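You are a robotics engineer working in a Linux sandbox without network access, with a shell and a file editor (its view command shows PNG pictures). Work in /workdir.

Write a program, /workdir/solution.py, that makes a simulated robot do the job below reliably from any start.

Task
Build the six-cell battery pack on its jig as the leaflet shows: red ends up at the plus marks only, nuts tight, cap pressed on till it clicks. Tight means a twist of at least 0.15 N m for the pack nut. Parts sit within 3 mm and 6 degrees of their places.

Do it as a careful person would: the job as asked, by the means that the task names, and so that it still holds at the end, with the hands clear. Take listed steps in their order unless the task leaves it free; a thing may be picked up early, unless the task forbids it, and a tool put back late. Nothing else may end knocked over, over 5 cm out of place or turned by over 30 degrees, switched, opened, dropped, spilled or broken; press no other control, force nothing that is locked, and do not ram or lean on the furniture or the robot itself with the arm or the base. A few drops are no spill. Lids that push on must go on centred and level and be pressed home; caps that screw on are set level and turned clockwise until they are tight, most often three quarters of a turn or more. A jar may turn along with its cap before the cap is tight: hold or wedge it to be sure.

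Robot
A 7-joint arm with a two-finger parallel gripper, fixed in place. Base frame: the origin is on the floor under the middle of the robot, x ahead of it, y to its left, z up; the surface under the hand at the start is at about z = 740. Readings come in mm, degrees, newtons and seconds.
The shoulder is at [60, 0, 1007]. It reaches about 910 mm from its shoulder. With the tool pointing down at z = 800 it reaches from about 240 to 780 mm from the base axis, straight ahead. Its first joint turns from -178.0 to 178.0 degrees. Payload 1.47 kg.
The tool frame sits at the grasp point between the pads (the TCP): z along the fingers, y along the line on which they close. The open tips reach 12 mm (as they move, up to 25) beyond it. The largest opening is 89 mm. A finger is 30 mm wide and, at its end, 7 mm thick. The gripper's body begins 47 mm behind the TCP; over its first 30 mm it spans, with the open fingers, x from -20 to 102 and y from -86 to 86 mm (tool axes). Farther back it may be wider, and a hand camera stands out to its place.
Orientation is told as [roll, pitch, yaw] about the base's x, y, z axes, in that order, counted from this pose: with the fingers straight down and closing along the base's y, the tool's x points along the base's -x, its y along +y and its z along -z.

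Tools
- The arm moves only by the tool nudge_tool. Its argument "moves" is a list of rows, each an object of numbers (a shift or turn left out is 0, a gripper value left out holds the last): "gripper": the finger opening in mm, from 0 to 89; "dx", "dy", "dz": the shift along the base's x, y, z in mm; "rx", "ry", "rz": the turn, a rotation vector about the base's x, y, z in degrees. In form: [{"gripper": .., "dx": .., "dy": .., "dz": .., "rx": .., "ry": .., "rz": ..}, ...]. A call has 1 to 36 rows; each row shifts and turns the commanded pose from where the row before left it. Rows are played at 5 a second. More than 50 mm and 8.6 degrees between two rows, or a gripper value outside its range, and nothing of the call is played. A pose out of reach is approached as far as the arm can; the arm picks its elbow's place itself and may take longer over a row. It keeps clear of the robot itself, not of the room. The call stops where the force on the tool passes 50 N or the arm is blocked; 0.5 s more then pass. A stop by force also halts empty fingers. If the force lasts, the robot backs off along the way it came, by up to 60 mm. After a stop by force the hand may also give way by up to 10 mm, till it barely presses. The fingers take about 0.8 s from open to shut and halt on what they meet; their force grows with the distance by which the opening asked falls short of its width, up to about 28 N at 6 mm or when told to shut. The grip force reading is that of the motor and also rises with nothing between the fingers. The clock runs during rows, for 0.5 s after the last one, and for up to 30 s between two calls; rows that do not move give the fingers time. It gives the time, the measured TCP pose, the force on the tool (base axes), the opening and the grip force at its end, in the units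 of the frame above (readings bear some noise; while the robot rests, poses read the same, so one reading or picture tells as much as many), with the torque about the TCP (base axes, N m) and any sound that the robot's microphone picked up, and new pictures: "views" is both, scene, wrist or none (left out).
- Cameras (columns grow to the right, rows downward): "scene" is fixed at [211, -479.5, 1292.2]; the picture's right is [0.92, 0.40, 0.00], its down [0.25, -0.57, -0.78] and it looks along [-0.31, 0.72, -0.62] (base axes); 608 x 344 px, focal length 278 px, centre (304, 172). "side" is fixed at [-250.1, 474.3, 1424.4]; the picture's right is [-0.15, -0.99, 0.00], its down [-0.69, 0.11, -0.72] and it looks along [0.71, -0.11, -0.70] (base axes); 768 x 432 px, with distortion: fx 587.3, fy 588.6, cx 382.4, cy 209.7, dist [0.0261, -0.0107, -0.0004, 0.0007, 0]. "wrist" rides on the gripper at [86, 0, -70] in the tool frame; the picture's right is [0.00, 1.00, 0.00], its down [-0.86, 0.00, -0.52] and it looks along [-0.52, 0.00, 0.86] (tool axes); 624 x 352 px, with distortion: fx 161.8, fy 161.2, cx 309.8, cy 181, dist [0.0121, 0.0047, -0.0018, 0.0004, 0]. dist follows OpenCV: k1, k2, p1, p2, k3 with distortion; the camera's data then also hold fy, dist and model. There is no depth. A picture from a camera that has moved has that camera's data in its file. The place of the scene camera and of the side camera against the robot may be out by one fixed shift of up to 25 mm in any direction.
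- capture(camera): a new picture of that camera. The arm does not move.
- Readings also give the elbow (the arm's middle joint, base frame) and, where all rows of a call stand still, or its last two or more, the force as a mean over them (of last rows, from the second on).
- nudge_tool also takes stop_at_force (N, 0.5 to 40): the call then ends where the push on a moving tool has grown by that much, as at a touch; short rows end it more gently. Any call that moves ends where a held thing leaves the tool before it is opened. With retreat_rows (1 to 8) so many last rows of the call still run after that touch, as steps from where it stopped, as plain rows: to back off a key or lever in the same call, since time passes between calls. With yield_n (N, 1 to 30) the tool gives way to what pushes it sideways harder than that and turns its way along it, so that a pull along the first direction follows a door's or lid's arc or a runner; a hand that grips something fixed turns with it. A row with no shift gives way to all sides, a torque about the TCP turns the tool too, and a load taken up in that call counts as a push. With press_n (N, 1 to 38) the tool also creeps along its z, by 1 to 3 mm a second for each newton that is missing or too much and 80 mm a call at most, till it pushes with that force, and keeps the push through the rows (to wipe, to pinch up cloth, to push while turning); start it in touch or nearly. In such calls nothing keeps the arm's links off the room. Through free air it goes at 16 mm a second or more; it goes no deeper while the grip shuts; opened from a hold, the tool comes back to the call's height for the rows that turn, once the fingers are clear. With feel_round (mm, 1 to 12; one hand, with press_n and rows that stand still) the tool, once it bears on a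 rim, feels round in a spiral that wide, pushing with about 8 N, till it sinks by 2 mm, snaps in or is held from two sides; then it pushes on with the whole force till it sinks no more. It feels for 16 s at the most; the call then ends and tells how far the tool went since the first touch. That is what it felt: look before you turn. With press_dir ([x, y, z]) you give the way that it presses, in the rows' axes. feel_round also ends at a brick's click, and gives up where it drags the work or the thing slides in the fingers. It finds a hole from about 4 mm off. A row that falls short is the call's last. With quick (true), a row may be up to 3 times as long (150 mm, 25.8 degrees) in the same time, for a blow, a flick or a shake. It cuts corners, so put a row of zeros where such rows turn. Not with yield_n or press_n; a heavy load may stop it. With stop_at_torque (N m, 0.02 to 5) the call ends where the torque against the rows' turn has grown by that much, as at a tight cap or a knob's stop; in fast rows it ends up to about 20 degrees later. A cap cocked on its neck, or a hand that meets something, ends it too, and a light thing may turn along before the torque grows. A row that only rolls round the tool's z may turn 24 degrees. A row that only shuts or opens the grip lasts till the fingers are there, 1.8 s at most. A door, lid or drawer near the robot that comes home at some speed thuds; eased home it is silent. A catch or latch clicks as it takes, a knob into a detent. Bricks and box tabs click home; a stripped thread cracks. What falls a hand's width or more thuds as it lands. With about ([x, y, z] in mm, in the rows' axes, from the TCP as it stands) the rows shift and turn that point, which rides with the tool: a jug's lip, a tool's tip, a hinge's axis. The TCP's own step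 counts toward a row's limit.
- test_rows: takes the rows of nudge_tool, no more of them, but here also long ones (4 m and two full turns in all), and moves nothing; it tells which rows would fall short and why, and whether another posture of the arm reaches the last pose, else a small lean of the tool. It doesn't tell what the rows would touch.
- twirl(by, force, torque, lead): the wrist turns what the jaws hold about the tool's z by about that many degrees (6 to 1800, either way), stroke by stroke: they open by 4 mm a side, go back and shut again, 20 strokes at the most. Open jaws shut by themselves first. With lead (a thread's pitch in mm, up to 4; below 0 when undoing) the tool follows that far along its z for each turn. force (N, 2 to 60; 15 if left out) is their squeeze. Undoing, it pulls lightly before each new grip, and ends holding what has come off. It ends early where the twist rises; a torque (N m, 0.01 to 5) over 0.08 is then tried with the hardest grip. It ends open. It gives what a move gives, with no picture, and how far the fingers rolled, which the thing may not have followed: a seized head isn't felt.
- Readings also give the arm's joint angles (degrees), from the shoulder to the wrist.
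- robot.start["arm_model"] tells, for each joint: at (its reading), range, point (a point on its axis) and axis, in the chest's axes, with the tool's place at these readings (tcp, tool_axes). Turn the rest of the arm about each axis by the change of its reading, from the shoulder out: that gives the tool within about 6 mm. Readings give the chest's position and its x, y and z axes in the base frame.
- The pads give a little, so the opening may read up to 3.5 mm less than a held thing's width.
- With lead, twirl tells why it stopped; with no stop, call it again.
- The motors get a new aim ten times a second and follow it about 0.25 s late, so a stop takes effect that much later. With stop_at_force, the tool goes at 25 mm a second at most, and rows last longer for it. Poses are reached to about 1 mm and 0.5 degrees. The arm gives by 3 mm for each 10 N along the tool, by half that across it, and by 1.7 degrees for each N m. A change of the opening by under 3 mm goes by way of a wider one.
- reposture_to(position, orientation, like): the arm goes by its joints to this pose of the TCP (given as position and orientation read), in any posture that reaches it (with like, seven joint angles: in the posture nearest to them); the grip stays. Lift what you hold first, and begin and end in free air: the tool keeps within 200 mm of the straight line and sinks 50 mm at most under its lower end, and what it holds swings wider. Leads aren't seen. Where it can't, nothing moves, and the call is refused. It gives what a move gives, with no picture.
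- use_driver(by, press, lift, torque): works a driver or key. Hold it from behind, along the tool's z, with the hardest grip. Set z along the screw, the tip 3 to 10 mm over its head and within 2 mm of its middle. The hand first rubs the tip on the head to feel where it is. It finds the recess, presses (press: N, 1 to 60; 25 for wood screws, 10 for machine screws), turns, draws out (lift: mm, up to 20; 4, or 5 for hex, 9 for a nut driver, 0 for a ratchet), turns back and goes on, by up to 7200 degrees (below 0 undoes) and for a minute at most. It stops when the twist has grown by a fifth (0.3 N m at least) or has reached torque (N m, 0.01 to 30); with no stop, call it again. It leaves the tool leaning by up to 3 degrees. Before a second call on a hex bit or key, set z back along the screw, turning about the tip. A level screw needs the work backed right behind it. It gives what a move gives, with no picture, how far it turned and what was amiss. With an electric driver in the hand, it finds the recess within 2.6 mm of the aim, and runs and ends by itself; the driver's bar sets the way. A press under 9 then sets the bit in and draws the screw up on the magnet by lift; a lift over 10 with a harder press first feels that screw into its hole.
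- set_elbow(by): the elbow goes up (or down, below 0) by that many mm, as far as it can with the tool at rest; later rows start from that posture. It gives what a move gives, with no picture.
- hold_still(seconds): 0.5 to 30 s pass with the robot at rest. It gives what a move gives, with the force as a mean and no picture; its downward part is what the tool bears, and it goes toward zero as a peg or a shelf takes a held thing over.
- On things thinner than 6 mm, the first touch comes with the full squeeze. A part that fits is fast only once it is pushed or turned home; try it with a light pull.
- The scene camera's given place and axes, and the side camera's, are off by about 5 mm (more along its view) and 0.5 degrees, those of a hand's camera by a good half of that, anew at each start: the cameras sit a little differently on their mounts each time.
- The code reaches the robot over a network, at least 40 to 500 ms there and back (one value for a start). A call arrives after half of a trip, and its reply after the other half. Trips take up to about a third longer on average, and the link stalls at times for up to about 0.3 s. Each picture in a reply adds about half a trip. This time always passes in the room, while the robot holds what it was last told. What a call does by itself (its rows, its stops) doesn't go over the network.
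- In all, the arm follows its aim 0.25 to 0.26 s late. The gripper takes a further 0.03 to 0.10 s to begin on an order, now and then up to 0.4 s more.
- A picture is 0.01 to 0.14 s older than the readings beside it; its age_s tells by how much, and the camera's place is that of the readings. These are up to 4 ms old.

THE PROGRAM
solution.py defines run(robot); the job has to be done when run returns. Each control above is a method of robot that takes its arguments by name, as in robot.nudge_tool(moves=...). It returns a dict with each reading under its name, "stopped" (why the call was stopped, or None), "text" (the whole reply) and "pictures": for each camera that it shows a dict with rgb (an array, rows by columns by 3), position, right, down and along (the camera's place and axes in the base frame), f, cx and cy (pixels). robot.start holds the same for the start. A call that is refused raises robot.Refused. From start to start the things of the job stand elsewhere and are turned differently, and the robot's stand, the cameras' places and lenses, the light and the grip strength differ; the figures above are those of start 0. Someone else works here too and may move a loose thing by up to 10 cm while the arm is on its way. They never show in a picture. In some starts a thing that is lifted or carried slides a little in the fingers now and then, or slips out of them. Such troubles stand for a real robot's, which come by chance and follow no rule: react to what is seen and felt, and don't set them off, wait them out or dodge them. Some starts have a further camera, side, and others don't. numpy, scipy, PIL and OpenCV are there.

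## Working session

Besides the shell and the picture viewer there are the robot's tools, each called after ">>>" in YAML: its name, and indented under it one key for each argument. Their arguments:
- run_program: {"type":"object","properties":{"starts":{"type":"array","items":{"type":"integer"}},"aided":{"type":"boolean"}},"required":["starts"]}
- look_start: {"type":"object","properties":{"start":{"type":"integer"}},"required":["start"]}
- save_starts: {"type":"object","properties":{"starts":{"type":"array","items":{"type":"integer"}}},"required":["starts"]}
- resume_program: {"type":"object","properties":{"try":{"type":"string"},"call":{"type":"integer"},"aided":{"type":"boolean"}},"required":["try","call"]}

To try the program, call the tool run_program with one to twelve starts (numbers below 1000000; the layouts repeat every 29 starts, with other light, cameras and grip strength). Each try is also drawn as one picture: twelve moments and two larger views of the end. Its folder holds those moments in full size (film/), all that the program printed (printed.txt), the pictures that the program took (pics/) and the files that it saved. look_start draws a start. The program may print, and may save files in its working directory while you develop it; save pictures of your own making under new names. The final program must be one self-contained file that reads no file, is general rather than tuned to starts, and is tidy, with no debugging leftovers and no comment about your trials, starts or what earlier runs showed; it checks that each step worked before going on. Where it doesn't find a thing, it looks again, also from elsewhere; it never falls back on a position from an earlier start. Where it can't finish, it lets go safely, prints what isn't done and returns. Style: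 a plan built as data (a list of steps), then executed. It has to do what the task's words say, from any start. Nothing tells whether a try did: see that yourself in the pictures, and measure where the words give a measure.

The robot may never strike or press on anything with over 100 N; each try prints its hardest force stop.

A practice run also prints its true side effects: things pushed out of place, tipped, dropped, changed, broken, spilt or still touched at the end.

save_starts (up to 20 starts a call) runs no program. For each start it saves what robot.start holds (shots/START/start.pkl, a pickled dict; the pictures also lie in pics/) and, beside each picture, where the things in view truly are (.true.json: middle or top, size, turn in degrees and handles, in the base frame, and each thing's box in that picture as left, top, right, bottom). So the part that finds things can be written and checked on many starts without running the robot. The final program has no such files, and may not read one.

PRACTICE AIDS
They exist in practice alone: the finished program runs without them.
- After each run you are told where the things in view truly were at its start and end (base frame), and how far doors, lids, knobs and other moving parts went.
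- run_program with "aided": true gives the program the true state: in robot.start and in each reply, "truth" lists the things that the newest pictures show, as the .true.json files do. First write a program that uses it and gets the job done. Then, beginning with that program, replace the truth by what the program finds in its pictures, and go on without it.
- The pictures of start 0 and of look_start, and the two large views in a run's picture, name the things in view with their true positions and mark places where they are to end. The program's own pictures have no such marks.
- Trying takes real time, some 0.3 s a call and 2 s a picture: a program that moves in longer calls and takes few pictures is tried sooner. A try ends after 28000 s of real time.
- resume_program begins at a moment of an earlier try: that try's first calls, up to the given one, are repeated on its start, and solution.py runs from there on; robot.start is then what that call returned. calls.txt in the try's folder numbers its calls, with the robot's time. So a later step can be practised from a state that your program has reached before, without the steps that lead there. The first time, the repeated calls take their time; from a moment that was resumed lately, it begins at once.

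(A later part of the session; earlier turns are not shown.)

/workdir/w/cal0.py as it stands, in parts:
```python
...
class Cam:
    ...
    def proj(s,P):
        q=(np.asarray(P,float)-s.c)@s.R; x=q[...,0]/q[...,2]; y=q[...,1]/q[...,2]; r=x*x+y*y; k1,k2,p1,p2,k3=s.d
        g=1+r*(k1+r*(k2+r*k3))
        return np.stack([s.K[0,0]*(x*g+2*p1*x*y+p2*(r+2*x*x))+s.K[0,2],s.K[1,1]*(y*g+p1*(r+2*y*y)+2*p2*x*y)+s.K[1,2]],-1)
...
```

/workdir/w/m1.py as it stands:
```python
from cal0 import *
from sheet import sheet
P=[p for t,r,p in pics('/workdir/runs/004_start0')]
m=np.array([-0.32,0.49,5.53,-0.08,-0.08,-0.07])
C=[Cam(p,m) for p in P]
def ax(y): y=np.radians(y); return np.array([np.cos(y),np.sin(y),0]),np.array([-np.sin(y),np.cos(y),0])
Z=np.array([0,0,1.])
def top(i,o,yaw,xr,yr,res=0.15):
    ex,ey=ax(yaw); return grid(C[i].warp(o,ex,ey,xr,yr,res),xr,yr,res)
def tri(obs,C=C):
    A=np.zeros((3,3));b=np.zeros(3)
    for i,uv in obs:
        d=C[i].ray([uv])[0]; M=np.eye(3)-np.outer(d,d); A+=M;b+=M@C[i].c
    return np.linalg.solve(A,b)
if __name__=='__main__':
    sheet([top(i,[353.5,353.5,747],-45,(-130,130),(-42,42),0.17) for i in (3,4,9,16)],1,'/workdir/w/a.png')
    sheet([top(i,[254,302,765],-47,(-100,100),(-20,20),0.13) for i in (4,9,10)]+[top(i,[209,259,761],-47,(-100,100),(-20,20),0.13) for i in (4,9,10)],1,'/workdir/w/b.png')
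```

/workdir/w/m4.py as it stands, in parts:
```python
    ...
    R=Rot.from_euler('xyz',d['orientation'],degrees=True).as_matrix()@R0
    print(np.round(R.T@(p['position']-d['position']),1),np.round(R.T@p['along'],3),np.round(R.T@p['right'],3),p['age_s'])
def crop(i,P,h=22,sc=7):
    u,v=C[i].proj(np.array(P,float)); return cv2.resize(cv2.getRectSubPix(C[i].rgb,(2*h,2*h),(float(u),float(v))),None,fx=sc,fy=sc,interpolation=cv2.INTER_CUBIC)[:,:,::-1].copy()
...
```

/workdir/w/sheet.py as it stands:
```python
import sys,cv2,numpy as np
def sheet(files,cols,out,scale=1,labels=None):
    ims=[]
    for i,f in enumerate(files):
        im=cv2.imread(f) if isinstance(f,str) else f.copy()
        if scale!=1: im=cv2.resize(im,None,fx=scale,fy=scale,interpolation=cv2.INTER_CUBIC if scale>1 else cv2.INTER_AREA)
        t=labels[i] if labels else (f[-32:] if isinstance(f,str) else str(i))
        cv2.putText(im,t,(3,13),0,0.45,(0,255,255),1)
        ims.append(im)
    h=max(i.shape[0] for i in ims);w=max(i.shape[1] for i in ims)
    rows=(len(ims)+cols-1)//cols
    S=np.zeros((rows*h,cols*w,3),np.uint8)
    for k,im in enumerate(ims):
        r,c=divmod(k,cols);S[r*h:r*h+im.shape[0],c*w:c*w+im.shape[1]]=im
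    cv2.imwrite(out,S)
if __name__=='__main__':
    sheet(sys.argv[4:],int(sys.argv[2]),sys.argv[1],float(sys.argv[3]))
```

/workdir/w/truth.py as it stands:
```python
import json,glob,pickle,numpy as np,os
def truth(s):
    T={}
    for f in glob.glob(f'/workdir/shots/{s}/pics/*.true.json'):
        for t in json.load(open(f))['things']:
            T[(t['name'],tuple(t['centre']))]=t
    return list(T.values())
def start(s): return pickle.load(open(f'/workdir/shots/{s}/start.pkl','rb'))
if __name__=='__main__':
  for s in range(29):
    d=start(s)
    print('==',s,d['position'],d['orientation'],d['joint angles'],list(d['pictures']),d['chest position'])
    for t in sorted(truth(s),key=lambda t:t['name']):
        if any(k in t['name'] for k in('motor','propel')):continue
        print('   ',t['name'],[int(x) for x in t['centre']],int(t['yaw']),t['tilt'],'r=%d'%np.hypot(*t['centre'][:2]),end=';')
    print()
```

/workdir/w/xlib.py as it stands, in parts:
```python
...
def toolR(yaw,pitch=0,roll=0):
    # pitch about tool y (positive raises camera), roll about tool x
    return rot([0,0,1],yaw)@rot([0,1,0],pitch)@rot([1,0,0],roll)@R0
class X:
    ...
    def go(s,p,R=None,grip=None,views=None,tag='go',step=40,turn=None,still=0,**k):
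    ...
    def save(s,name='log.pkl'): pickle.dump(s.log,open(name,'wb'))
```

View /workdir/w/a.png

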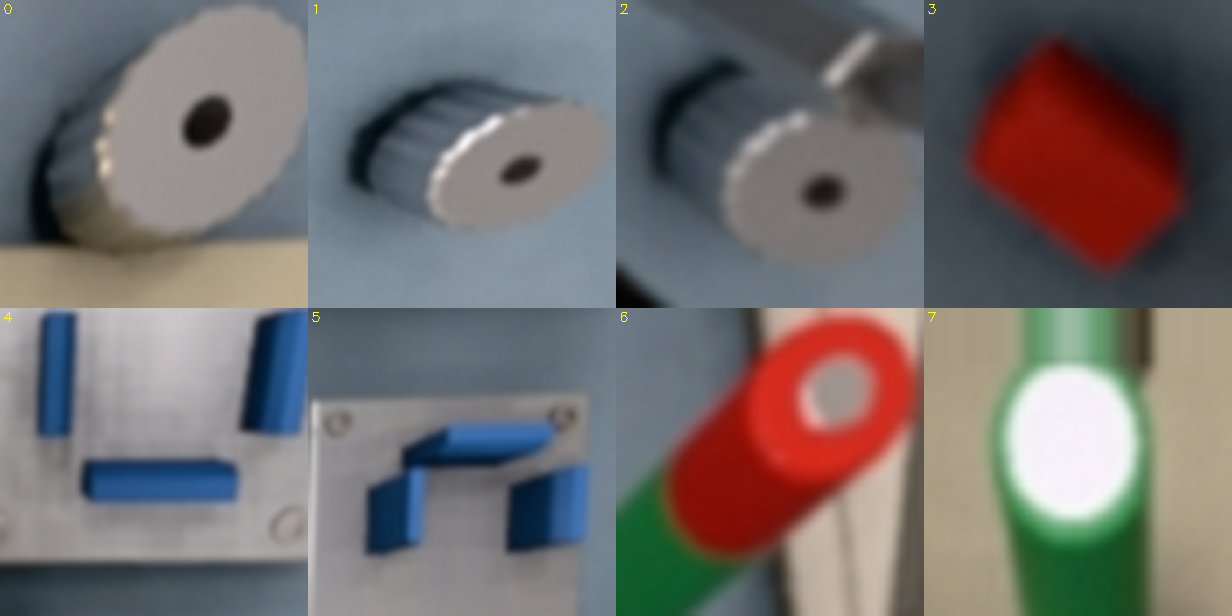

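```bash
mkdir -p /workdir/src; cd /workdir/src; cat > a_geom.py <<'E'
import itertools

import cv2
import numpy as np
from scipy.spatial.transform import Rotation

X, Y, Z = np.eye(3)
TABLE = 740.0


# ---------------------------------------------------------------- geometry

def unit(v):
    v = np.asarray(v, float)
    return v / np.maximum(np.linalg.norm(v, axis=-1, keepdims=True), 1e-9)


def spin(axis, degrees):
    return cv2.Rodrigues(unit(axis) * np.radians(degrees))[0]


def rotvec(R):
    """The rotation vector of R, in degrees."""
    return Rotation.from_matrix(R).as_rotvec(degrees=True)


def pose(p=(0, 0, 0), R=None):
    T = np.eye(4)
    T[:3, 3] = p
    if R is not None:
        T[:3, :3] = R
    return T


def inverse(T):
    return pose(-T[:3, :3].T @ T[:3, 3], T[:3, :3].T)


def apply(T, points):
    return np.asarray(points, float) @ T[:3, :3].T + T[:3, 3]


def shifted(T, by):
    return pose(T[:3, 3] + by, T[:3, :3])


def twisted(T, twist):
    """T shifted by twist[:3] and turned about its own origin by twist[3:] (radians)."""
    return pose(T[:3, 3] + twist[:3], cv2.Rodrigues(np.array(twist[3:], float))[0] @ T[:3, :3])


def gap(A, B):
    """Distance (mm) and angle (degrees) between two poses."""
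    cosine = (np.trace(A[:3, :3].T @ B[:3, :3]) - 1) / 2
    return np.linalg.norm(A[:3, 3] - B[:3, 3]), np.degrees(np.arccos(np.clip(cosine, -1, 1)))


def angle(a, b):
    return np.degrees(np.arccos(np.clip(unit(a) @ unit(b), -1, 1)))


def swing(a, b):
    """The least rotation that takes direction a to direction b."""
    axis = np.cross(a, b)
    if np.linalg.norm(axis) < 1e-9:
        axis = np.cross(a, X if abs(unit(a)[0]) < 0.9 else Y)
    return spin(axis, angle(a, b))


def heading(v):
    return np.degrees(np.arctan2(v[1], v[0]))


def wrap(degrees):
    return (degrees + 180) % 360 - 180


def level(p, yaw=0.0):
    return pose(p, spin(Z, yaw))


def tilt_of(T):
    return angle(T[:3, 2], Z)


class Solids:
    """Boxes and cylinders (round about their own z), for lines of sight and clearances."""

    def __init__(self, items=()):
        self.items = list(items)
        self.frames = np.array([item[0] for item in self.items]).reshape(-1, 4, 4)
        self.half = np.array([item[1] for item in self.items], float).reshape(-1, 3)
        self.round = np.array([item[2] for item in self.items], bool)

    def __add__(self, other):
        return Solids(self.items + other.items)

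    def at(self, T):
        return Solids((T @ frame, half, is_round) for frame, half, is_round in self.items)

    def near(self, point, radius):
        keep = self.distances(np.array([point]))[:, 0] < radius
        return Solids(itertools.compress(self.items, keep))

    def local(self, points):
        return (points[None] - self.frames[:, None, :3, 3]) @ self.frames[:, :3, :3]

    def distances(self, points):
        """Signed distances, solids by points."""
        q = self.local(points)
        d = np.abs(q) - self.half[:, None]
        r = self.round
        d[r, :, 0] = np.hypot(q[r, :, 0], q[r, :, 1]) - self.half[r, :1]
        d[r, :, 1] = -1e3
        return np.sqrt((np.maximum(d, 0) ** 2).sum(2)) + np.minimum(d.max(2), 0)

    def clearance(self, points):
        return self.distances(points).min() if self.items and len(points) else np.inf

    def hide(self, eye, points, grow=-0.3):
        """Which points are hidden from the eye."""
        if not self.items:
            return np.zeros(len(points), bool)
        o = self.local(eye[None])
        d = self.local(points) - o
        d[np.abs(d) < 1e-9] = 1e-9
        half = np.maximum(self.half + grow, 0.01)[:, None]
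        t0, t1 = (-half - o) / d, (half - o) / d
        enter, leave = np.minimum(t0, t1).max(2), np.maximum(t0, t1).min(2)
        r = self.round
        a = (d[r, :, :2] ** 2).sum(2)
        b = (d[r, :, :2] * o[r, :, :2]).sum(2)
        c = (o[r, :, :2] ** 2).sum(2) - half[r, :, 0] ** 2
        root = np.sqrt(np.maximum(b * b - a * c, 0))
        enter[r] = np.maximum(enter[r], (-b - root) / a)
        leave[r] = np.minimum(leave[r], (-b + root) / a)
        return ((enter < leave) & (enter < 1) & (leave > 0)).any(0)

    def skin(self, step):
        """Points spread over the surfaces."""
        points = []
        for frame, half, is_round in self.items:
            axes = [np.linspace(-1, 1, int(np.ceil(2 * h / step)) + 1) for h in half]
            q = np.stack(np.meshgrid(*axes), -1).reshape(-1, 3)
            q = q[np.abs(q).max(1) > 0.999]
            if is_round:
                q[:, :2] = unit(q[:, :2]) * np.abs(q[:, :2]).max(1, keepdims=True)
            points.append(apply(frame, q * half))
        return np.concatenate(points)


def block(xs, ys, zs):
    bounds = np.array([xs, ys, zs], float)
    return pose(bounds.mean(1)), np.abs(bounds[:, 1] - bounds[:, 0]) / 2, False


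def drum(x, y, radius, zs):
    return pose((x, y, np.mean(zs))), (radius, radius, abs(zs[1] - zs[0]) / 2), True
E
cat > b_shapes.py <<'E'


# ---------------------------------------------------------------- the parts

COLOURS = ("red", "orange", "yellow", "green", "blue", "black", "metal", "card", "bench", "any")


class Shape:
    """What a part looks like: solids, sampled edges and coloured spots, in its own frame."""

    def __init__(self, name, step):
        self.name, self.step = name, step
        self.parts, self.rods = [], []
        self.edge_rows, self.spot_rows = [], []

    def edge(self, p, tangent, inward, normal, colour, weight):
        """One point of a face's rim; inward points over the face."""
        self.edge_rows.append(np.r_[p, tangent, inward, normal, COLOURS.index(colour), weight])

    def spot(self, p, normal, colour):
        self.spot_rows.append(np.r_[p, normal, COLOURS.index(colour)])

    def polygon(self, corners, normal, colour, weight=1.0, sides=None):
        corners = np.array(corners, float)
        for i in range(len(corners)) if sides is None else sides:
            a, b = corners[i - 1], corners[i]
            tangent = unit(b - a)
            inward = np.cross(normal, tangent)
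            inward *= np.sign(inward @ (corners.mean(0) - a))
            n = max(1, round(np.linalg.norm(b - a) / self.step))
            for t in (np.arange(n) + 0.8) / (n + 0.6):
                self.edge(a + t * (b - a), tangent, inward, normal, colour, weight)

    def patch(self, xs, ys, z, colour, weight=1.0):
        corners = [(xs[0], ys[0], z), (xs[1], ys[0], z), (xs[1], ys[1], z), (xs[0], ys[1], z)]
        self.polygon(corners, Z, colour, weight)

    def circle(self, x, y, z, radius, colour, weight=1.0, hole=False, up=1):
        n = max(10, round(2 * np.pi * radius / self.step))
        for a in np.arange(n) * 2 * np.pi / n:
            out = np.array([np.cos(a), np.sin(a), 0])
            self.edge(np.array([x, y, z]) + radius * out, np.cross(Z, out), out if hole else -out, up * Z, colour, weight)

    def box(self, xs, ys, zs, colour, weight=1.0, foot=0.0):
        """A block with the rim of its top; foot is the weight of its other edges."""
        self.parts.append(block(xs, ys, zs))
        self.patch(xs, ys, zs[1], colour, weight)
        ring = [(xs[0], ys[0]), (xs[1], ys[0]), (xs[1], ys[1]), (xs[0], ys[1])]
        for a, b, normal in zip(ring, ring[1:] + ring[:1], (-Y, X, Y, -X)):
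            if foot:
                face = [(*a, zs[1]), (*a, zs[0]), (*b, zs[0]), (*b, zs[1])]
                self.polygon(face, normal, colour, foot, sides=(1, 2, 3))

    def rod(self, x, y, radius, zs, colour, weight=1.0):
        """A cylinder, seen by its outline."""
        self.parts.append(drum(x, y, radius, zs))
        n = max(2, round((zs[1] - zs[0]) / self.step))
        for t in (np.arange(n) + 0.5) / n:
            self.rods.append((x, y, zs[0] + t * (zs[1] - zs[0]), radius, COLOURS.index(colour), weight))

    def done(self):
        self.solids = Solids(self.parts)
        self.skin = self.solids.skin(5.0)
        self.edges = np.array(self.edge_rows)
        self.spots = np.array(self.spot_rows)
        self.rods = np.array(self.rods).reshape(-1, 6)
        self.middle = (self.skin.min(0) + self.skin.max(0)) / 2
        self.radius = np.linalg.norm(self.skin - self.middle, axis=1).max()
        return self

    def outline(self, eye):
        """Edge rows that face an eye given in the part's frame."""
        sight = unit(eye - self.edges[:, :3])
        rows = [self.edges[(sight * self.edges[:, 9:12]).sum(1) > 0.12]]
        if len(self.rods):
            axis, radius = self.rods[:, :3], self.rods[:, 3:4]
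            to_eye = (eye - axis) * (1, 1, 0)
            span = np.linalg.norm(to_eye, axis=1, keepdims=True)
            facing = unit(to_eye)
            cosine = np.minimum(radius / np.maximum(span, 1e-6), 1)
            seen = (span[:, 0] - radius[:, 0]) > 0.12 * np.abs(eye[2] - axis[:, 2])
            for side in (-1, 1):
                out = facing * cosine + side * np.cross(Z, facing) * np.sqrt(1 - cosine ** 2)
                rows.append(np.c_[axis + radius * out, np.tile(Z, (len(out), 1)), -out, out, self.rods[:, 4:]][seen])
        return np.concatenate(rows)


SLOTS = (-60.0, -36.0, -12.0, 12.0, 36.0, 60.0)
POSTS = (-82.0, 82.0)
JIG_TOP, HOLDER_TOP, SLOT_FLOOR, SHOULDER, POST_TOP = 8.0, 25.0, 3.0, 60.0, 87.0
CELL_LENGTH, CELL_RADIUS = 70.0, 10.5
BOARD_TOP, PLUG_TOP = 3.0, 17.0
NUT_RADIUS, NUT_TOP, NUT_COLLAR = 11.5, 13.0, 3.0


def make_jig():
    s = Shape("jig", 4.0)
    s.box((-113, 113), (-35, 35), (0, JIG_TOP), "metal", 0.7)
    for end in (-1, 1):
        s.box((93.5 * end, 98.5 * end), (-12, 12), (JIG_TOP, 18), "blue", 1.0, 1.0)
        for side in (-1, 1):
            s.box((72 * end, 90 * end), (15.5 * side, 19.5 * side), (JIG_TOP, 18), "blue", 1.0, 1.0)
            s.spot((81 * end, 17.5 * side, 18), Z, "blue")
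        for y in (-6, 6):
            s.spot((96 * end, y, 18), Z, "blue")
    s.polygon([(-11, -23, JIG_TOP), (11, -23, JIG_TOP), (0, -33, JIG_TOP)], Z, "yellow", 1.5)
    for x, y in ((-3, -26), (3, -26), (0, -28)):
        s.spot((x, y, JIG_TOP), Z, "yellow")
    for x, y in itertools.product((-50, -25, 25, 50), (-26, 26)):
        s.spot((x, y, JIG_TOP), Z, "metal")
    return s.done()


def make_holder():
    s = Shape("holder", 4.0)
    s.box((-93, 93), (-15, 15), (0, HOLDER_TOP), "black", 1.0, 0.3)
    for x in SLOTS:
        s.circle(x, 0, HOLDER_TOP, 11.0, "any", 0.5, hole=True)
        for side in (-1, 1):
            s.spot((x + 12, 11 * side, HOLDER_TOP), Z, "black")
            s.spot((x - 12, 11 * side, HOLDER_TOP), Z, "black")
            s.spot((x + 12, 15 * side, 12), side * Y, "black")
    for x in POSTS:
        s.rod(x, 0, 4.8, (HOLDER_TOP, SHOULDER), "any", 0.3)
        s.rod(x, 0, 2.5, (SHOULDER, POST_TOP), "any", 1.0)
    return s.done()


def make_cell():
    """Its z points to the red end; the origin is in the middle."""
    s = Shape("cell", 3.0)
    s.rod(0, 0, CELL_RADIUS, (-35, 21), "green")
    s.rod(0, 0, CELL_RADIUS, (21, 34), "red")
    s.circle(0, 0, 34, CELL_RADIUS, "red")
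    s.circle(0, 0, 35, 4.0, "any", 0.5)
    s.circle(0, 0, -35, CELL_RADIUS, "any", 0.7, up=-1)
    s.circle(0, 0, -35, 8.0, "any", 0.7, up=-1)
    for a in range(0, 360, 45):
        out = spin(Z, a) @ X
        for z, colour in ((-29, "green"), (-15, "green"), (0, "green"), (14, "green"), (28, "red")):
            s.spot(out * CELL_RADIUS + z * Z, out, colour)
        s.spot(out * 7.5 + 34 * Z, Z, "red")
        s.spot(out * 4.0 - 35 * Z, -Z, "metal")
    return s.done()


def make_spacer():
    s = Shape("spacer", 4.0)
    s.box((-93, 93), (-15, 15), (0, 10), "orange", 0.7, 0.5)
    for x in SLOTS:
        s.circle(x, 0, 10, 10.9, "orange", hole=True)
        for dx, y in itertools.product((-12, 12), (-10, 10)):
            s.spot((x + dx, y, 10), Z, "orange")
    for x in POSTS:
        s.circle(x, 0, 10, 2.7, "orange", hole=True)
        for y in (-9, 9):
            s.spot((x * 1.05, y, 10), Z, "orange")
    return s.done()


def make_board():
    s = Shape("board", 3.0)
    s.box((-93, 93), (-15, 15), (0, BOARD_TOP), "blue", 0.3)
    for xs, colour in (((-67, -57), "red"), ((-54, -18), "metal"), ((18, 54), "metal"), ((57, 67), "metal")):
        s.patch(xs, (-7, 7), BOARD_TOP, colour)
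        for y in (-3, 0, 3):
            s.spot((np.mean(xs), y, BOARD_TOP), Z, colour)
    for x in POSTS:
        s.circle(x, 0, BOARD_TOP, 2.7, "blue", hole=True)
        for y in (-9, 9):
            s.spot((x, y, BOARD_TOP), Z, "blue")
            s.spot((x * 0.9, y, BOARD_TOP), Z, "blue")
    s.box((-8, 8), (-4, 4), (BOARD_TOP, PLUG_TOP), "yellow", 1.0, 0.5)
    for normal in (Z, Y, -Y):
        s.spot((0, 0, 10) + normal * (0, 4, 7), normal, "yellow")
    return s.done()


def make_nut():
    s = Shape("nut", 2.0)
    s.rod(0, 0, NUT_RADIUS, (NUT_COLLAR, NUT_TOP), "any", 0.4)
    s.parts.append(drum(0, 0, 7.0, (0, NUT_COLLAR)))
    s.circle(0, 0, NUT_TOP, NUT_RADIUS - 0.3, "any")
    s.circle(0, 0, NUT_TOP, 2.5, "any", 1.5, hole=True)
    s.circle(0, 0, NUT_COLLAR, NUT_RADIUS - 0.3, "any", up=-1)
    s.circle(0, 0, 0, 2.5, "any", 1.5, hole=True, up=-1)
    for a in range(0, 360, 45):
        s.spot(spin(Z, a) @ X * 7 + NUT_TOP * Z, Z, "metal")
        s.spot(spin(Z, a) @ X * 9 + NUT_COLLAR * Z, -Z, "metal")
    return s.done()


def make_cap():
    s = Shape("cap", 2.0)
    s.box((-11, 11), (-7, 7), (0, 16), "red", 1.0, 1.0)
    for normal in (X, -X, Y, -Y, Z):
        for a in (-1, 1):
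            s.spot((0, 0, 8) + (normal + 0.4 * a * (1 - np.abs(normal))) * (11, 7, 8), normal, "red")
    return s.done()


JIG, HOLDER, CELL, SPACER = make_jig(), make_holder(), make_cell(), make_spacer()
BOARD, NUT, CAP = make_board(), make_nut(), make_cap()


def tip_reach(opening):
    """How far the finger tips stand beyond the TCP; they swing on 55 mm links."""
    return np.sqrt(55.0 ** 2 - (opening / 2 - 9.0) ** 2) - 29.8


def finger_solids(opening):
    y, z = opening / 2, tip_reach(opening)
    items = []
    for side in (-1, 1):
        for wide, ys, zs in ((15, (0, 8), (-10, 0)), (16, (0, 13), (-34, -10)), (16, (0, 25), (-52, -34)),
                             (14, (0, 42), (-100, -52))):
            items.append(block((-wide, wide), side * (y + np.array(ys)), z + np.array(zs)))
    return Solids(items)


PALM = Solids([block((-21, 21), (-52, 52), (-77, -47)), block((-38, 38), (-55, 55), (-150, -77))])
E
cat > /workdir/w/load.py <<'E'
import glob,sys,pickle,cv2,numpy as np
def source(upto='z'):
    return ''.join(open(f).read() for f in sorted(glob.glob('/workdir/src/*.py')) if f.split('/')[-1][0]<=upto)
open('/tmp/sol_dev.py','w').write(source()); sys.path.insert(0,'/tmp'); sys.path.insert(0,'/workdir/w')
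from sol_dev import *
from sheet import sheet
E
cd /workdir/w; cat > m5.py <<'E'
from m1 import *
from truth import start
from sheet import sheet
# colour statistics of known surfaces in many starts
from truth import truth
def lin(a): return (a/255.)**2.2
for s in (0,1,2,3,5,9,10,14,17,19,22,24,25,28):
    d=start(s); out=[]
    for cam in ('wrist',):
        c=Cam(d['pictures'][cam]); im=c.rgb
        out.append(('palm',np.median(im[335:348,240:330].reshape(-1,3),0)))
        hsv=cv2.cvtColor(im,cv2.COLOR_RGB2HSV); m=(abs(hsv[...,0].astype(int)-103)<9)&(hsv[...,1]>35)&(hsv[...,1]<130)&(hsv[...,2]>50)
        out.append(('bench',np.median(im[m],0)))
        for t in truth(s):
            if t['name'] in('connector cap','nut board','cell holder'):
                P=np.array(t['centre']); 
                if t['name']=='cell holder':P[2]=755
                u,v=c.proj(P).round().astype(int)
                if 0<u<623 and 0<v<300: out.append((t['name'][-5:],im[v,u]))
    print(s,' '.join('%s %s'%(a,np.array(b).astype(int).tolist()) for a,b in out))
E
python3 m5.py
```

```text
0 palm [148, 135, 125] bench [109, 121, 131] older [4, 3, 4] r cap [181, 37, 28] board [136, 123, 104]
1 palm [137, 131, 121] bench [109, 129, 143] r cap [192, 53, 45] board [131, 126, 105]
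2 palm [127, 125, 119] bench [91, 109, 123] older [17, 20, 23] r cap [158, 47, 46] board [133, 129, 111]
3 palm [175, 164, 149] bench [125, 141, 153] older [18, 19, 22] r cap [209, 54, 48]
5 palm [130, 130, 124] bench [88, 111, 127] older [17, 22, 25] r cap [161, 42, 39]
9 palm [128, 127, 117] bench [96, 116, 131] older [0, 2, 3] r cap [160, 32, 26] board [112, 112, 97]
10 palm [131, 130, 120] bench [107, 128, 141] older [5, 6, 9] r cap [220, 67, 61] board [158, 157, 136]
14 palm [147, 136, 124] bench [123, 138, 150] older [4, 2, 2] r cap [145, 69, 73]
17 palm [172, 161, 143] bench [131, 146, 155] older [34, 19, 19] r cap [141, 30, 23]
19 palm [128, 132, 126] bench [110, 137, 153] older [23, 27, 31]
22 palm [134, 125, 108] bench [126, 143, 150] older [42, 42, 41] r cap [13, 13, 7]
24 palm [120, 120, 115] bench [97, 119, 133] older [13, 17, 21] r cap [152, 37, 31]
25 palm [154, 145, 139] bench [121, 140, 160] older [11, 15, 22] r cap [16, 18, 20]
28 palm [128, 116, 96] bench [73, 89, 101] older [18, 16, 14] r cap [188, 45, 32] board [148, 132, 102]
```

```bash
cd /workdir/src; cat > c_photo.py <<'E'


# ---------------------------------------------------------------- pictures

BENCH_RGB = np.array([107.0, 128.0, 142.0])


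class Lens:
    """What is learnt about the hand camera: how it sits on its mount, and its colour cast."""

    def __init__(self):
        self.mount = np.eye(4)
        self.cast = None


class Photo:
    """One picture of the hand camera, with the hand's pose and opening at that time."""

    def __init__(self, picture, tool, opening, lens):
        self.rgb, self.tool, self.opening, self.lens = picture["rgb"], tool, opening, lens
        u, _, vt = np.linalg.svd(np.array([picture["right"], picture["down"], picture["along"]], float).T)
        self.given = pose(picture["position"], u @ vt)
        self.focal = np.array([picture["f"], picture.get("fy", picture["f"])], float)
        self.centre = np.array([picture["cx"], picture["cy"]], float)
        self.dist = np.array(picture.get("dist", np.zeros(5)), float)
        self.height, self.width = self.rgb.shape[:2]
        self.hand = self.hand_mask()
        self.balanced = self.balance()
        self.labels = self.classify()
        soft = cv2.GaussianBlur(self.balanced, (0, 0), 0.6)
        self.tone = 12 * np.sqrt(soft + 4)

    @property
    def frame(self):
        return self.given @ self.lens.mount

    @property
    def eye(self):
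        return self.frame[:3, 3]

    def project(self, points):
        """Pixels of points, and their depths."""
        frame = self.frame
        q = (np.asarray(points, float) - frame[:3, 3]) @ frame[:3, :3]
        depth = q[..., 2]
        x, y = (np.clip(q[..., i] / np.maximum(depth, 1e-3), -3, 3) for i in (0, 1))
        k1, k2, p1, p2, k3 = self.dist
        r = x * x + y * y
        radial = 1 + r * (k1 + r * (k2 + r * k3))
        flat = np.stack([x * radial + 2 * p1 * x * y + p2 * (r + 2 * x * x),
                         y * radial + p1 * (r + 2 * y * y) + 2 * p2 * x * y], -1)
        return flat * self.focal + self.centre, depth

    def rays(self, pixels):
        K = np.array([[self.focal[0], 0, self.centre[0]], [0, self.focal[1], self.centre[1]], [0, 0, 1]])
        flat = cv2.undistortPoints(np.array(pixels, float).reshape(-1, 1, 2), K, self.dist).reshape(-1, 2)
        return unit(np.c_[flat, np.ones(len(flat))] @ self.frame[:3, :3].T)

    def ground(self, pixels, z):
        """Where the pixels' rays reach the height z."""
        rays, eye = self.rays(pixels), self.eye
        return eye + rays * ((z - eye[2]) / np.minimum(rays[:, 2], -1e-3))[:, None]

    def hand_mask(self):
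        mask = np.zeros((self.height, self.width), np.uint8)
        corners = np.array(list(itertools.product((-1, 1), repeat=3)), float)
        for frame, half, _ in (finger_solids(self.opening) + PALM).items:
            pixels, depth = self.project(apply(self.tool @ frame, corners * half))
            if (depth > 5).sum() > 2:
                cv2.fillConvexPoly(mask, cv2.convexHull(pixels[depth > 5].round().astype(np.int32)), 1)
        return cv2.dilate(mask, np.ones((5, 5), np.uint8)) > 0

    def balance(self):
        """The picture with the bench brought to one fixed colour and brightness."""
        rgb = self.rgb.astype(np.float32)
        if self.lens.cast is None:
            palm = np.median(rgb[-12:-2, int(0.4 * self.width):int(0.55 * self.width)].reshape(-1, 3), 0)
            cast = palm / palm[1] / (1.03, 1.0, 0.93)
        else:
            cast = self.lens.cast
        sample = rgb[::3, ::3][~self.hand[::3, ::3]]
        bench = BENCH_RGB * cast
        for width in (0.09, 0.05, 0.04):
            ratio = (sample + 1) / bench
            like = (np.abs(np.log(ratio[:, ::2] / ratio[:, 1:2])).max(1) < width) & (ratio[:, 1] > 0.35)
            if like.sum() > 400:
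                bench = np.median(sample[like], 0)
        self.cast = bench / BENCH_RGB / (bench[1] / BENCH_RGB[1])
        return rgb * (BENCH_RGB / bench).astype(np.float32)

    def classify(self):
        """One of COLOURS for each pixel."""
        soft = cv2.GaussianBlur(self.balanced, (0, 0), 0.5)
        hue, sat, val = cv2.split(cv2.cvtColor(soft, cv2.COLOR_RGB2HSV))
        chroma = sat * val
        tests = (("red", ((hue > 340) | (hue < 13)) & (sat > 0.40) & (chroma > 30)),
                 ("orange", (hue >= 13) & (hue < 37) & (sat > 0.52) & (chroma > 35)),
                 ("yellow", (hue >= 37) & (hue < 62) & (sat > 0.42) & (chroma > 40)),
                 ("green", (hue > 95) & (hue < 172) & (sat > 0.28) & (chroma > 18)),
                 ("blue", (hue > 200) & (hue < 245) & (sat > 0.43) & (chroma > 32)),
                 ("black", val < 62),
                 ("card", (hue > 30) & (hue < 80) & (sat > 0.11)),
                 ("bench", (hue > 185) & (hue < 228) & (sat > 0.14)),
                 ("metal", sat < 0.2))
        return np.select([t for _, t in tests], [COLOURS.index(c) for c, _ in tests], COLOURS.index("any")).astype(np.uint8)

    def mask(self, colour):
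        return (self.labels == COLOURS.index(colour)) & ~self.hand

    def index(self, pixels):
        whole = np.round(pixels).astype(int)
        return np.clip(whole[..., 1], 0, self.height - 1), np.clip(whole[..., 0], 0, self.width - 1)

    def shows(self, points, blockers=None, margin=3):
        """Pixels of the points, and which of them are in plain view."""
        pixels, depth = self.project(points)
        seen = (depth > 15) & (pixels > margin).all(-1) & (pixels < (self.width - 1 - margin, self.height - 1 - margin)).all(-1)
        seen &= ~self.hand[self.index(pixels)]
        if blockers is not None and seen.any():
            seen[seen] = ~blockers.hide(self.eye, points[seen])
        return pixels, seen


def sample(image, pixels):
    pixels = pixels.astype(np.float32)
    return cv2.remap(image, pixels[..., 0], pixels[..., 1], cv2.INTER_LINEAR, borderMode=cv2.BORDER_REPLICATE)


# ---------------------------------------------------------------- fitting shapes to pictures

class Thing:
    """A part and where it is believed to be."""

    def __init__(self, shape, T):
        self.shape, self.T = shape, T
        self.score = 0.0
        self.placed = False

    @property
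    def solids(self):
        return self.shape.solids.at(self.T)

    @property
    def middle(self):
        return apply(self.T, self.shape.middle)


class Prior:
    """A belief about a pose: spreads (mm, degrees) along the axes of a frame."""

    def __init__(self, T, shift, turn, axes=None):
        self.T = T
        self.axes = np.eye(3) if axes is None else axes
        self.weights = 1 / np.r_[np.broadcast_to(shift, 3), np.radians(np.broadcast_to(turn, 3))]

    def rows(self, T):
        J = self.weights[:, None] * np.kron(np.eye(2), self.axes.T)
        return J, J @ np.r_[self.T[:3, 3] - T[:3, 3], cv2.Rodrigues(self.T[:3, :3] @ T[:3, :3].T)[0].ravel()]


def match_edges(photo, shape, T, reach, blockers):
    """Looks across each visible edge for its picture. Gives points, offsets (px), pulls, weights and polarities."""
    rows = shape.outline(apply(inverse(T), photo.eye))
    points = apply(T, rows[:, :3])
    pixels, seen = photo.shows(points, shape.solids.at(T) + blockers)
    if seen.sum() < 4:
        return None
    rows, points, pixels = rows[seen], points[seen], pixels[seen]
    along = photo.project(points + 0.5 * rows[:, 3:6] @ T[:3, :3].T)[0] - pixels
    inward = photo.project(points + 0.5 * rows[:, 6:9] @ T[:3, :3].T)[0] - pixels
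    across = unit(along[:, ::-1] * (1, -1))
    across *= np.where((across * inward).sum(1) < 0, -1, 1)[:, None]
    steps = np.arange(-reach - 1.5, reach + 1.6, 0.5)
    line = pixels[:, None] + steps[None, :, None] * across[:, None]
    profile = sample(photo.tone, line)
    change = profile[:, 2:] - profile[:, :-2]
    grey = change.mean(2)
    strength = np.sqrt(grey ** 2 + 2.0 * ((change - grey[..., None]) ** 2).sum(2))
    peak = np.zeros_like(strength, bool)
    peak[:, 2:-2] = (strength[:, 2:-2] >= strength[:, 1:-3]) & (strength[:, 2:-2] > strength[:, 3:-1])
    wanted = rows[:, 12:13]
    inside = photo.labels[photo.index(line[:, 1:-1] + 2.0 * across[:, None])]
    outside = photo.labels[photo.index(line[:, 1:-1] - 2.0 * across[:, None])]
    agrees = np.where(wanted == COLOURS.index("any"), 1.0, 0.5 + 0.5 * (inside == wanted) - 0.2 * (outside == wanted))
    merit = np.sqrt(strength) * peak * agrees * np.exp(-0.5 * (steps[1:-1] / (0.9 * reach)) ** 2)
    best = np.clip(merit.argmax(1), 2, strength.shape[1] - 3)
    n = np.arange(len(best))
    before, at, after = (strength[n, best + k] for k in (-1, 0, 1))
    offset = steps[1:-1][best] + 0.25 * np.clip((before - after) / np.minimum(before - 2 * at + after, -1e-6), -1, 1)
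    found = (merit[n, best] > 0) & ~photo.hand[photo.index(pixels + offset[:, None] * across)]
    frame = photo.frame
    q = (points - frame[:3, 3]) @ frame[:3, :3]
    scaled = across * photo.focal
    pull = np.c_[scaled, -(scaled * q[:, :2]).sum(1) / q[:, 2]] / q[:, 2:] @ frame[:3, :3].T
    density = np.minimum(1.0, 0.5 * np.linalg.norm(along, axis=1) * 2 * shape.step)
    expected = rows[:, 13] * density
    weight = expected * found * np.clip((at - 1.5) / 5.0, 0, 1)
    return points, offset, pull, weight, grey[n, best] / (at + 1e-6), expected


def fit(things, photos, priors, reaches=(4, 3, 2, 2), blockers=None, lens=None):
    """Moves the things until their edges lie on those in the photos; with a lens, finds its mount as well.

    Gives the spread of each unknown.
    """
    size = 6 * len(things) + 7
    blockers = blockers or [Solids()] * len(things)
    for reach in reaches:
        blocks = []
        for (i, thing), photo in itertools.product(enumerate(things), photos):
            found = match_edges(photo, thing.shape, thing.T, reach, blockers[i])
            if found is not None:
                points, offset, pull, weight, polarity, _ = found
                J = np.zeros((len(points), size))
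                J[:, 6 * i:6 * i + 6] = np.c_[pull, np.cross(points - thing.T[:3, 3], pull)]
                if lens is not None:
                    axes = photo.frame[:3, :3]
                    J[:, -7:-1] = -np.c_[pull @ axes, np.cross(points - photo.eye, pull) @ axes]
                J[:, -1] = polarity
                blocks.append((J, offset, weight))
        H, g = np.zeros((size, size)), np.zeros(size)
        beliefs = [(6 * i, prior, thing.T) for i, (prior, thing) in enumerate(zip(priors, things))]
        beliefs.append((size - 7, Prior(np.eye(4), 4.0, 0.4), np.eye(4) if lens is None else lens.mount))
        for start, prior, T in beliefs:
            J, r = prior.rows(T)
            H[start:start + 6, start:start + 6] += J.T @ J
            g[start:start + 6] += J.T @ r
        H[-1, -1] = 1 / 0.15 ** 2
        step, information = np.zeros(size), H
        if blocks:
            J, offset, weight = (np.concatenate(part) for part in zip(*blocks))
            for scale in (0.6 * reach, 0.35 * reach, 0.22 * reach):
                w = weight / (1 + ((offset - J @ step) / scale) ** 2) ** 1.5 / 0.7 ** 2
                information = H + J.T @ (J * w[:, None])
                step = np.linalg.solve(information, g + J.T @ (w * offset))
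        for i, thing in enumerate(things):
            thing.T = twisted(thing.T, step[6 * i:6 * i + 6])
        if lens is not None:
            lens.mount = twisted(lens.mount, step[-7:-1])
    return np.sqrt(np.diag(np.linalg.inv(information)))


def evidence(thing, photos, blockers=Solids()):
    """The share of a thing's visible edges and of its colours that the photos bear out, and how much is visible."""
    edges, colours = np.zeros(2), np.zeros(2)
    shape, T = thing.shape, thing.T
    for photo in photos:
        found = match_edges(photo, shape, T, 2.5, blockers)
        if found is not None:
            _, offset, _, weight, _, expected = found
            edges += (weight * np.exp(-0.5 * (offset / 0.7) ** 2)).sum(), expected.sum()
        points = apply(T, shape.spots[:, :3])
        pixels, seen = photo.shows(points, thing.solids + blockers)
        seen &= (unit(photo.eye - points) * (shape.spots[:, 3:6] @ T[:3, :3].T)).sum(1) > 0.25
        colours += (photo.labels[photo.index(pixels)] == shape.spots[:, 6])[seen].sum(), seen.sum()
    return edges[0] / (edges[1] + 2), (colours[0] + 0.25) / (colours[1] + 0.5), edges[1]
E
cd ../w; cat > dev.py <<'E'
from load import *
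from scipy.spatial.transform import Rotation as Rot
R0=np.diag([-1.,1.,-1.])
def tool_of(r): return pose(r['position'],Rot.from_euler('xyz',r['orientation'],degrees=True).as_matrix()@R0)
def photos_of(run,lens=None):
    lens=lens or Lens(); out=[]; last=None
    for t,r in pickle.load(open(run+'/log.pkl','rb')):
        if not r: continue
        if 'position' in r: last=r
        if 'wrist' in r.get('pictures',{}):
            p=Photo(r['pictures']['wrist'],tool_of(last),last['gripper_width'],lens); p.tag=t; p.reply=r; out.append(p)
    return out,lens
PAL=np.array([[255,0,0],[255,128,0],[255,255,0],[0,200,0],[0,0,255],[0,0,0],[220,220,220],[160,150,110],[110,140,160],[255,0,255]],np.uint8)
def draw(photo,things,sc=2,crop=None,blockers=Solids(),hand=False,labels=False,gamma=0.75):
    im=PAL[photo.labels] if labels else (255*(photo.rgb/255.)**gamma).astype(np.uint8)
    im=cv2.resize(im[:,:,::-1],None,fx=sc,fy=sc,interpolation=cv2.INTER_NEAREST if labels else cv2.INTER_CUBIC)
    if hand:
        cs,_=cv2.findContours(cv2.resize(photo.hand.astype(np.uint8),None,fx=sc,fy=sc,interpolation=0),cv2.RETR_LIST,cv2.CHAIN_APPROX_NONE); cv2.drawContours(im,cs,-1,(255,0,255),1)
    for t in things:
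        rows=t.shape.outline(apply(inverse(t.T),photo.eye)); px,seen=photo.shows(apply(t.T,rows[:,:3]),t.solids+blockers)
        for u,v in px[seen]:
            cv2.circle(im,(int(((u+.5)*sc-.5)*16),int(((v+.5)*sc-.5)*16)),14,(0,255,0),-1,cv2.LINE_AA,4)
    if crop is not None:
        if len(crop)==2:
            u,v=photo.project(np.array(crop[0],float))[0]; h=crop[1]
            return cv2.getRectSubPix(im,(int(2*h*sc),int(2*h*sc)),(float(np.clip(u,0,623)*sc),float(np.clip(v,0,351)*sc)))
        im=im[int(crop[1]*sc):int(crop[3]*sc),int(crop[0]*sc):int(crop[2]*sc)].copy()
    return im
def desc(T): return '%s yaw %.2f tilt %.2f'%(np.round(T[:3,3],2),heading(T[:3,0]),tilt_of(T))
E
cat > m6.py <<'E'
from dev import *
import time
P,lens=photos_of('/workdir/runs/004_start0')
print([np.round(p.cast,2).tolist() for p in P[:8]])
th=[Thing(JIG,level((342.7,399.6,740),-45)),Thing(HOLDER,level((413,462,740),134)),Thing(SPACER,level((254,302,755),-47)),Thing(BOARD,level((209,259,755),-47)),Thing(CELL,level((341,594,775))),Thing(CELL,pose((209,498,780),spin(X,180))),Thing(NUT,level((545,406,740))),Thing(NUT,level((423,276,740))),Thing(CAP,level((425,131,740),-177))]
t=time.time()
print(np.round(fit(th[:5],P,[Prior(t.T,5,3) for t in th],(6,5,4,3,2,2,2),lens=lens)[-7:],3),time.time()-t)
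print(np.round(lens.mount[:3,3],2),np.round(rotvec(lens.mount[:3,:3]),2))
fit(th[5:],P,[Prior(t.T,5,10) for t in th[5:]],(4,3,2,2,2))
for t in th: print(t.shape.name,desc(t.T),np.round(evidence(t,P),2))
sheet([draw(P[i],th,2.4,hand=True) for i in (6,10)],1,'a.png')
E
python3 m6.py
```

```text
[[1.07, 1.0, 0.97], [1.08, 1.0, 0.98], [1.08, 1.0, 0.98], [1.07, 1.0, 0.97], [1.07, 1.0, 0.98], [1.07, 1.0, 0.98], [1.07, 1.0, 0.98], [1.07, 1.0, 0.97]]
[0.084 0.071 0.1   0.    0.    0.    0.013] 1.2907605171203613
[0.2  0.97 5.52] [-0.01 -0.23 -0.01]
jig [343.03 398.67 738.58] yaw -44.99 tilt 0.08 [7.10000e-01 9.90000e-01 3.40581e+03]
holder [413.31 461.25 740.69] yaw 133.71 tilt 0.06 [7.50000e-01 9.40000e-01 3.08102e+03]
spacer [253.91 300.61 752.89] yaw -46.39 tilt 2.92 [5.10000e-01 1.00000e+00 3.07133e+03]
board [208.72 258.56 754.88] yaw -46.49 tilt 1.63 [6.90000e-01 8.40000e-01 2.35517e+03]
cell [340.8  594.07 773.87] yaw -0.69 tilt 0.79 [5.2000e-01 9.9000e-01 6.0897e+02]
cell [208.91 497.45 778.7 ] yaw 0.85 tilt 179.78 [  0.54   0.82 412.16]
nut [545.2  405.73 739.92] yaw 4.44 tilt 4.27 [  0.64   1.   547.88]
nut [424.45 274.92 740.49] yaw -3.19 tilt 10.49 [  0.63   1.   629.22]
cap [425.53 130.24 740.4 ] yaw -172.55 tilt 6.93 [  0.54   0.99 234.97]
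```

View /workdir/w/a.png

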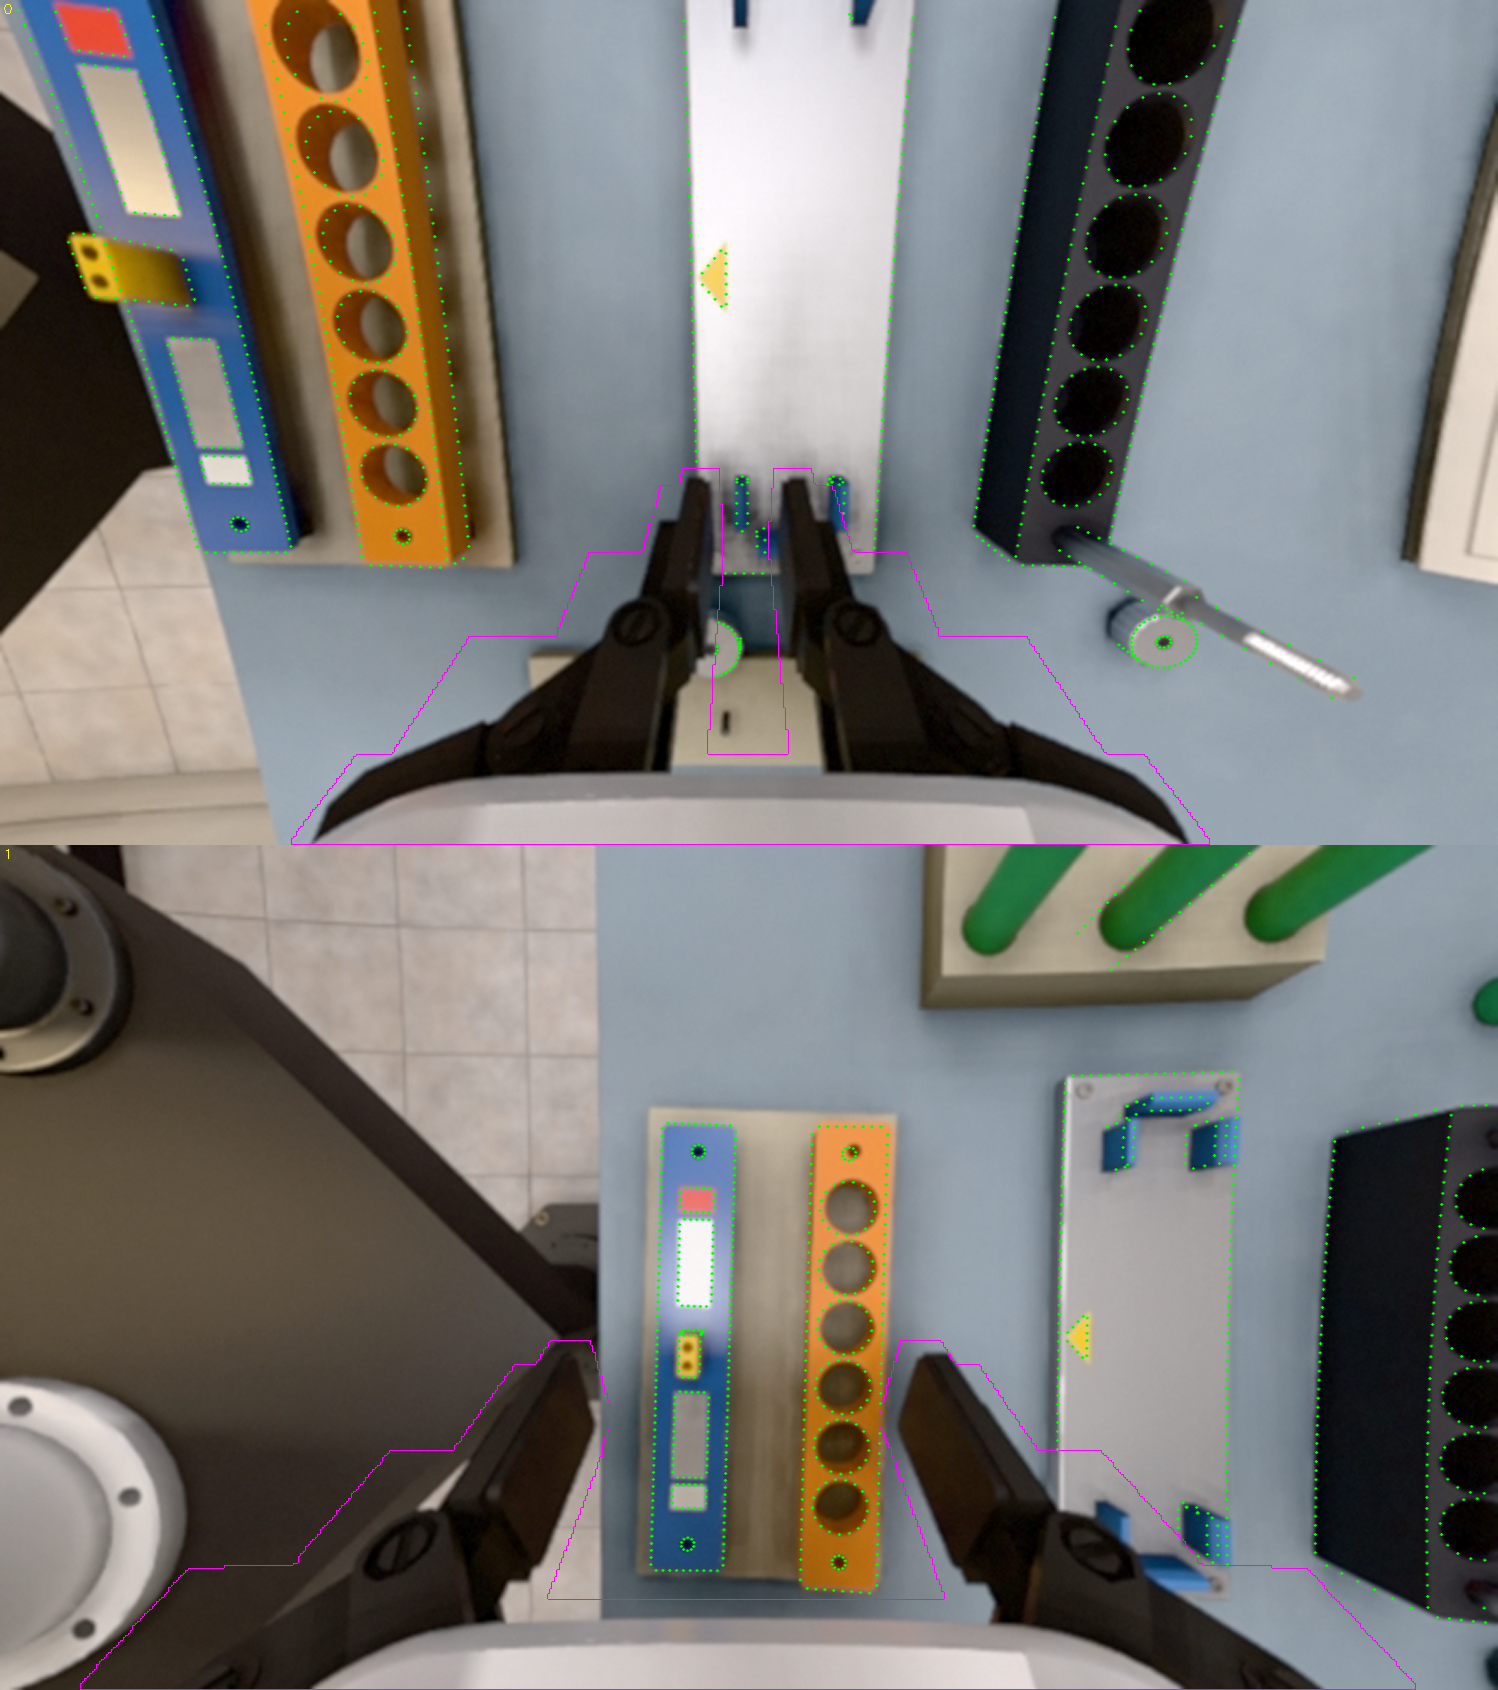

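```bash
cd /workdir/w; cat > e3.py <<'E'
def run(robot):
    x=X(robot)
    def look(c,yaw,pitch,roll=0,**k):
        R=toolR(yaw,pitch,roll); p=np.array(c,float)-R@np.array([86,0,-70.])
        x.go(p,R,views='wrist',still=2,**k)
    try:
        x.go([420,-150,1000],toolR(-45,0)); 
        look([400,-80,1000],-90,30,grip=0)
        look([300,-80,920],-90,30)
        look([400,-80,920],-90,30)
        look([360,-130,880],-90,30)
        look([440,-130,880],-90,30)
        look([400,-230,880],-90,30)
        look([400,-200,870],-90,15)
        look([330,-270,870],-90,15)
        look([450,-250,870],-90,20)
        look([470,-150,920],-90,25)
        look([480,-100,930],-90,25)
        look([380,20,950],-90,30)
        look([300,-100,900],-90,30)
        look([260,-150,900],-90,30)
        look([380,-150,1000],-90,30)
        look([420,-150,1000],-150,20)
        look([420,-150,1000],150,20)
        look([400,-200,1000],90,20)
        look([400,-230,920],90,30)
        look([400,-130,890],90,30)
        look([350,-200,890],90,30)
        look([300,-220,890],90,30)
        look([450,-250,890],90,30)
        look([460,-180,940],90,20)
        look([400,-60,940],90,20)
        look([400,-330,880],90,20)
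    finally: x.save()
E
cat xlib.py e3.py > ../solution.py
```

```text
(no output)
```

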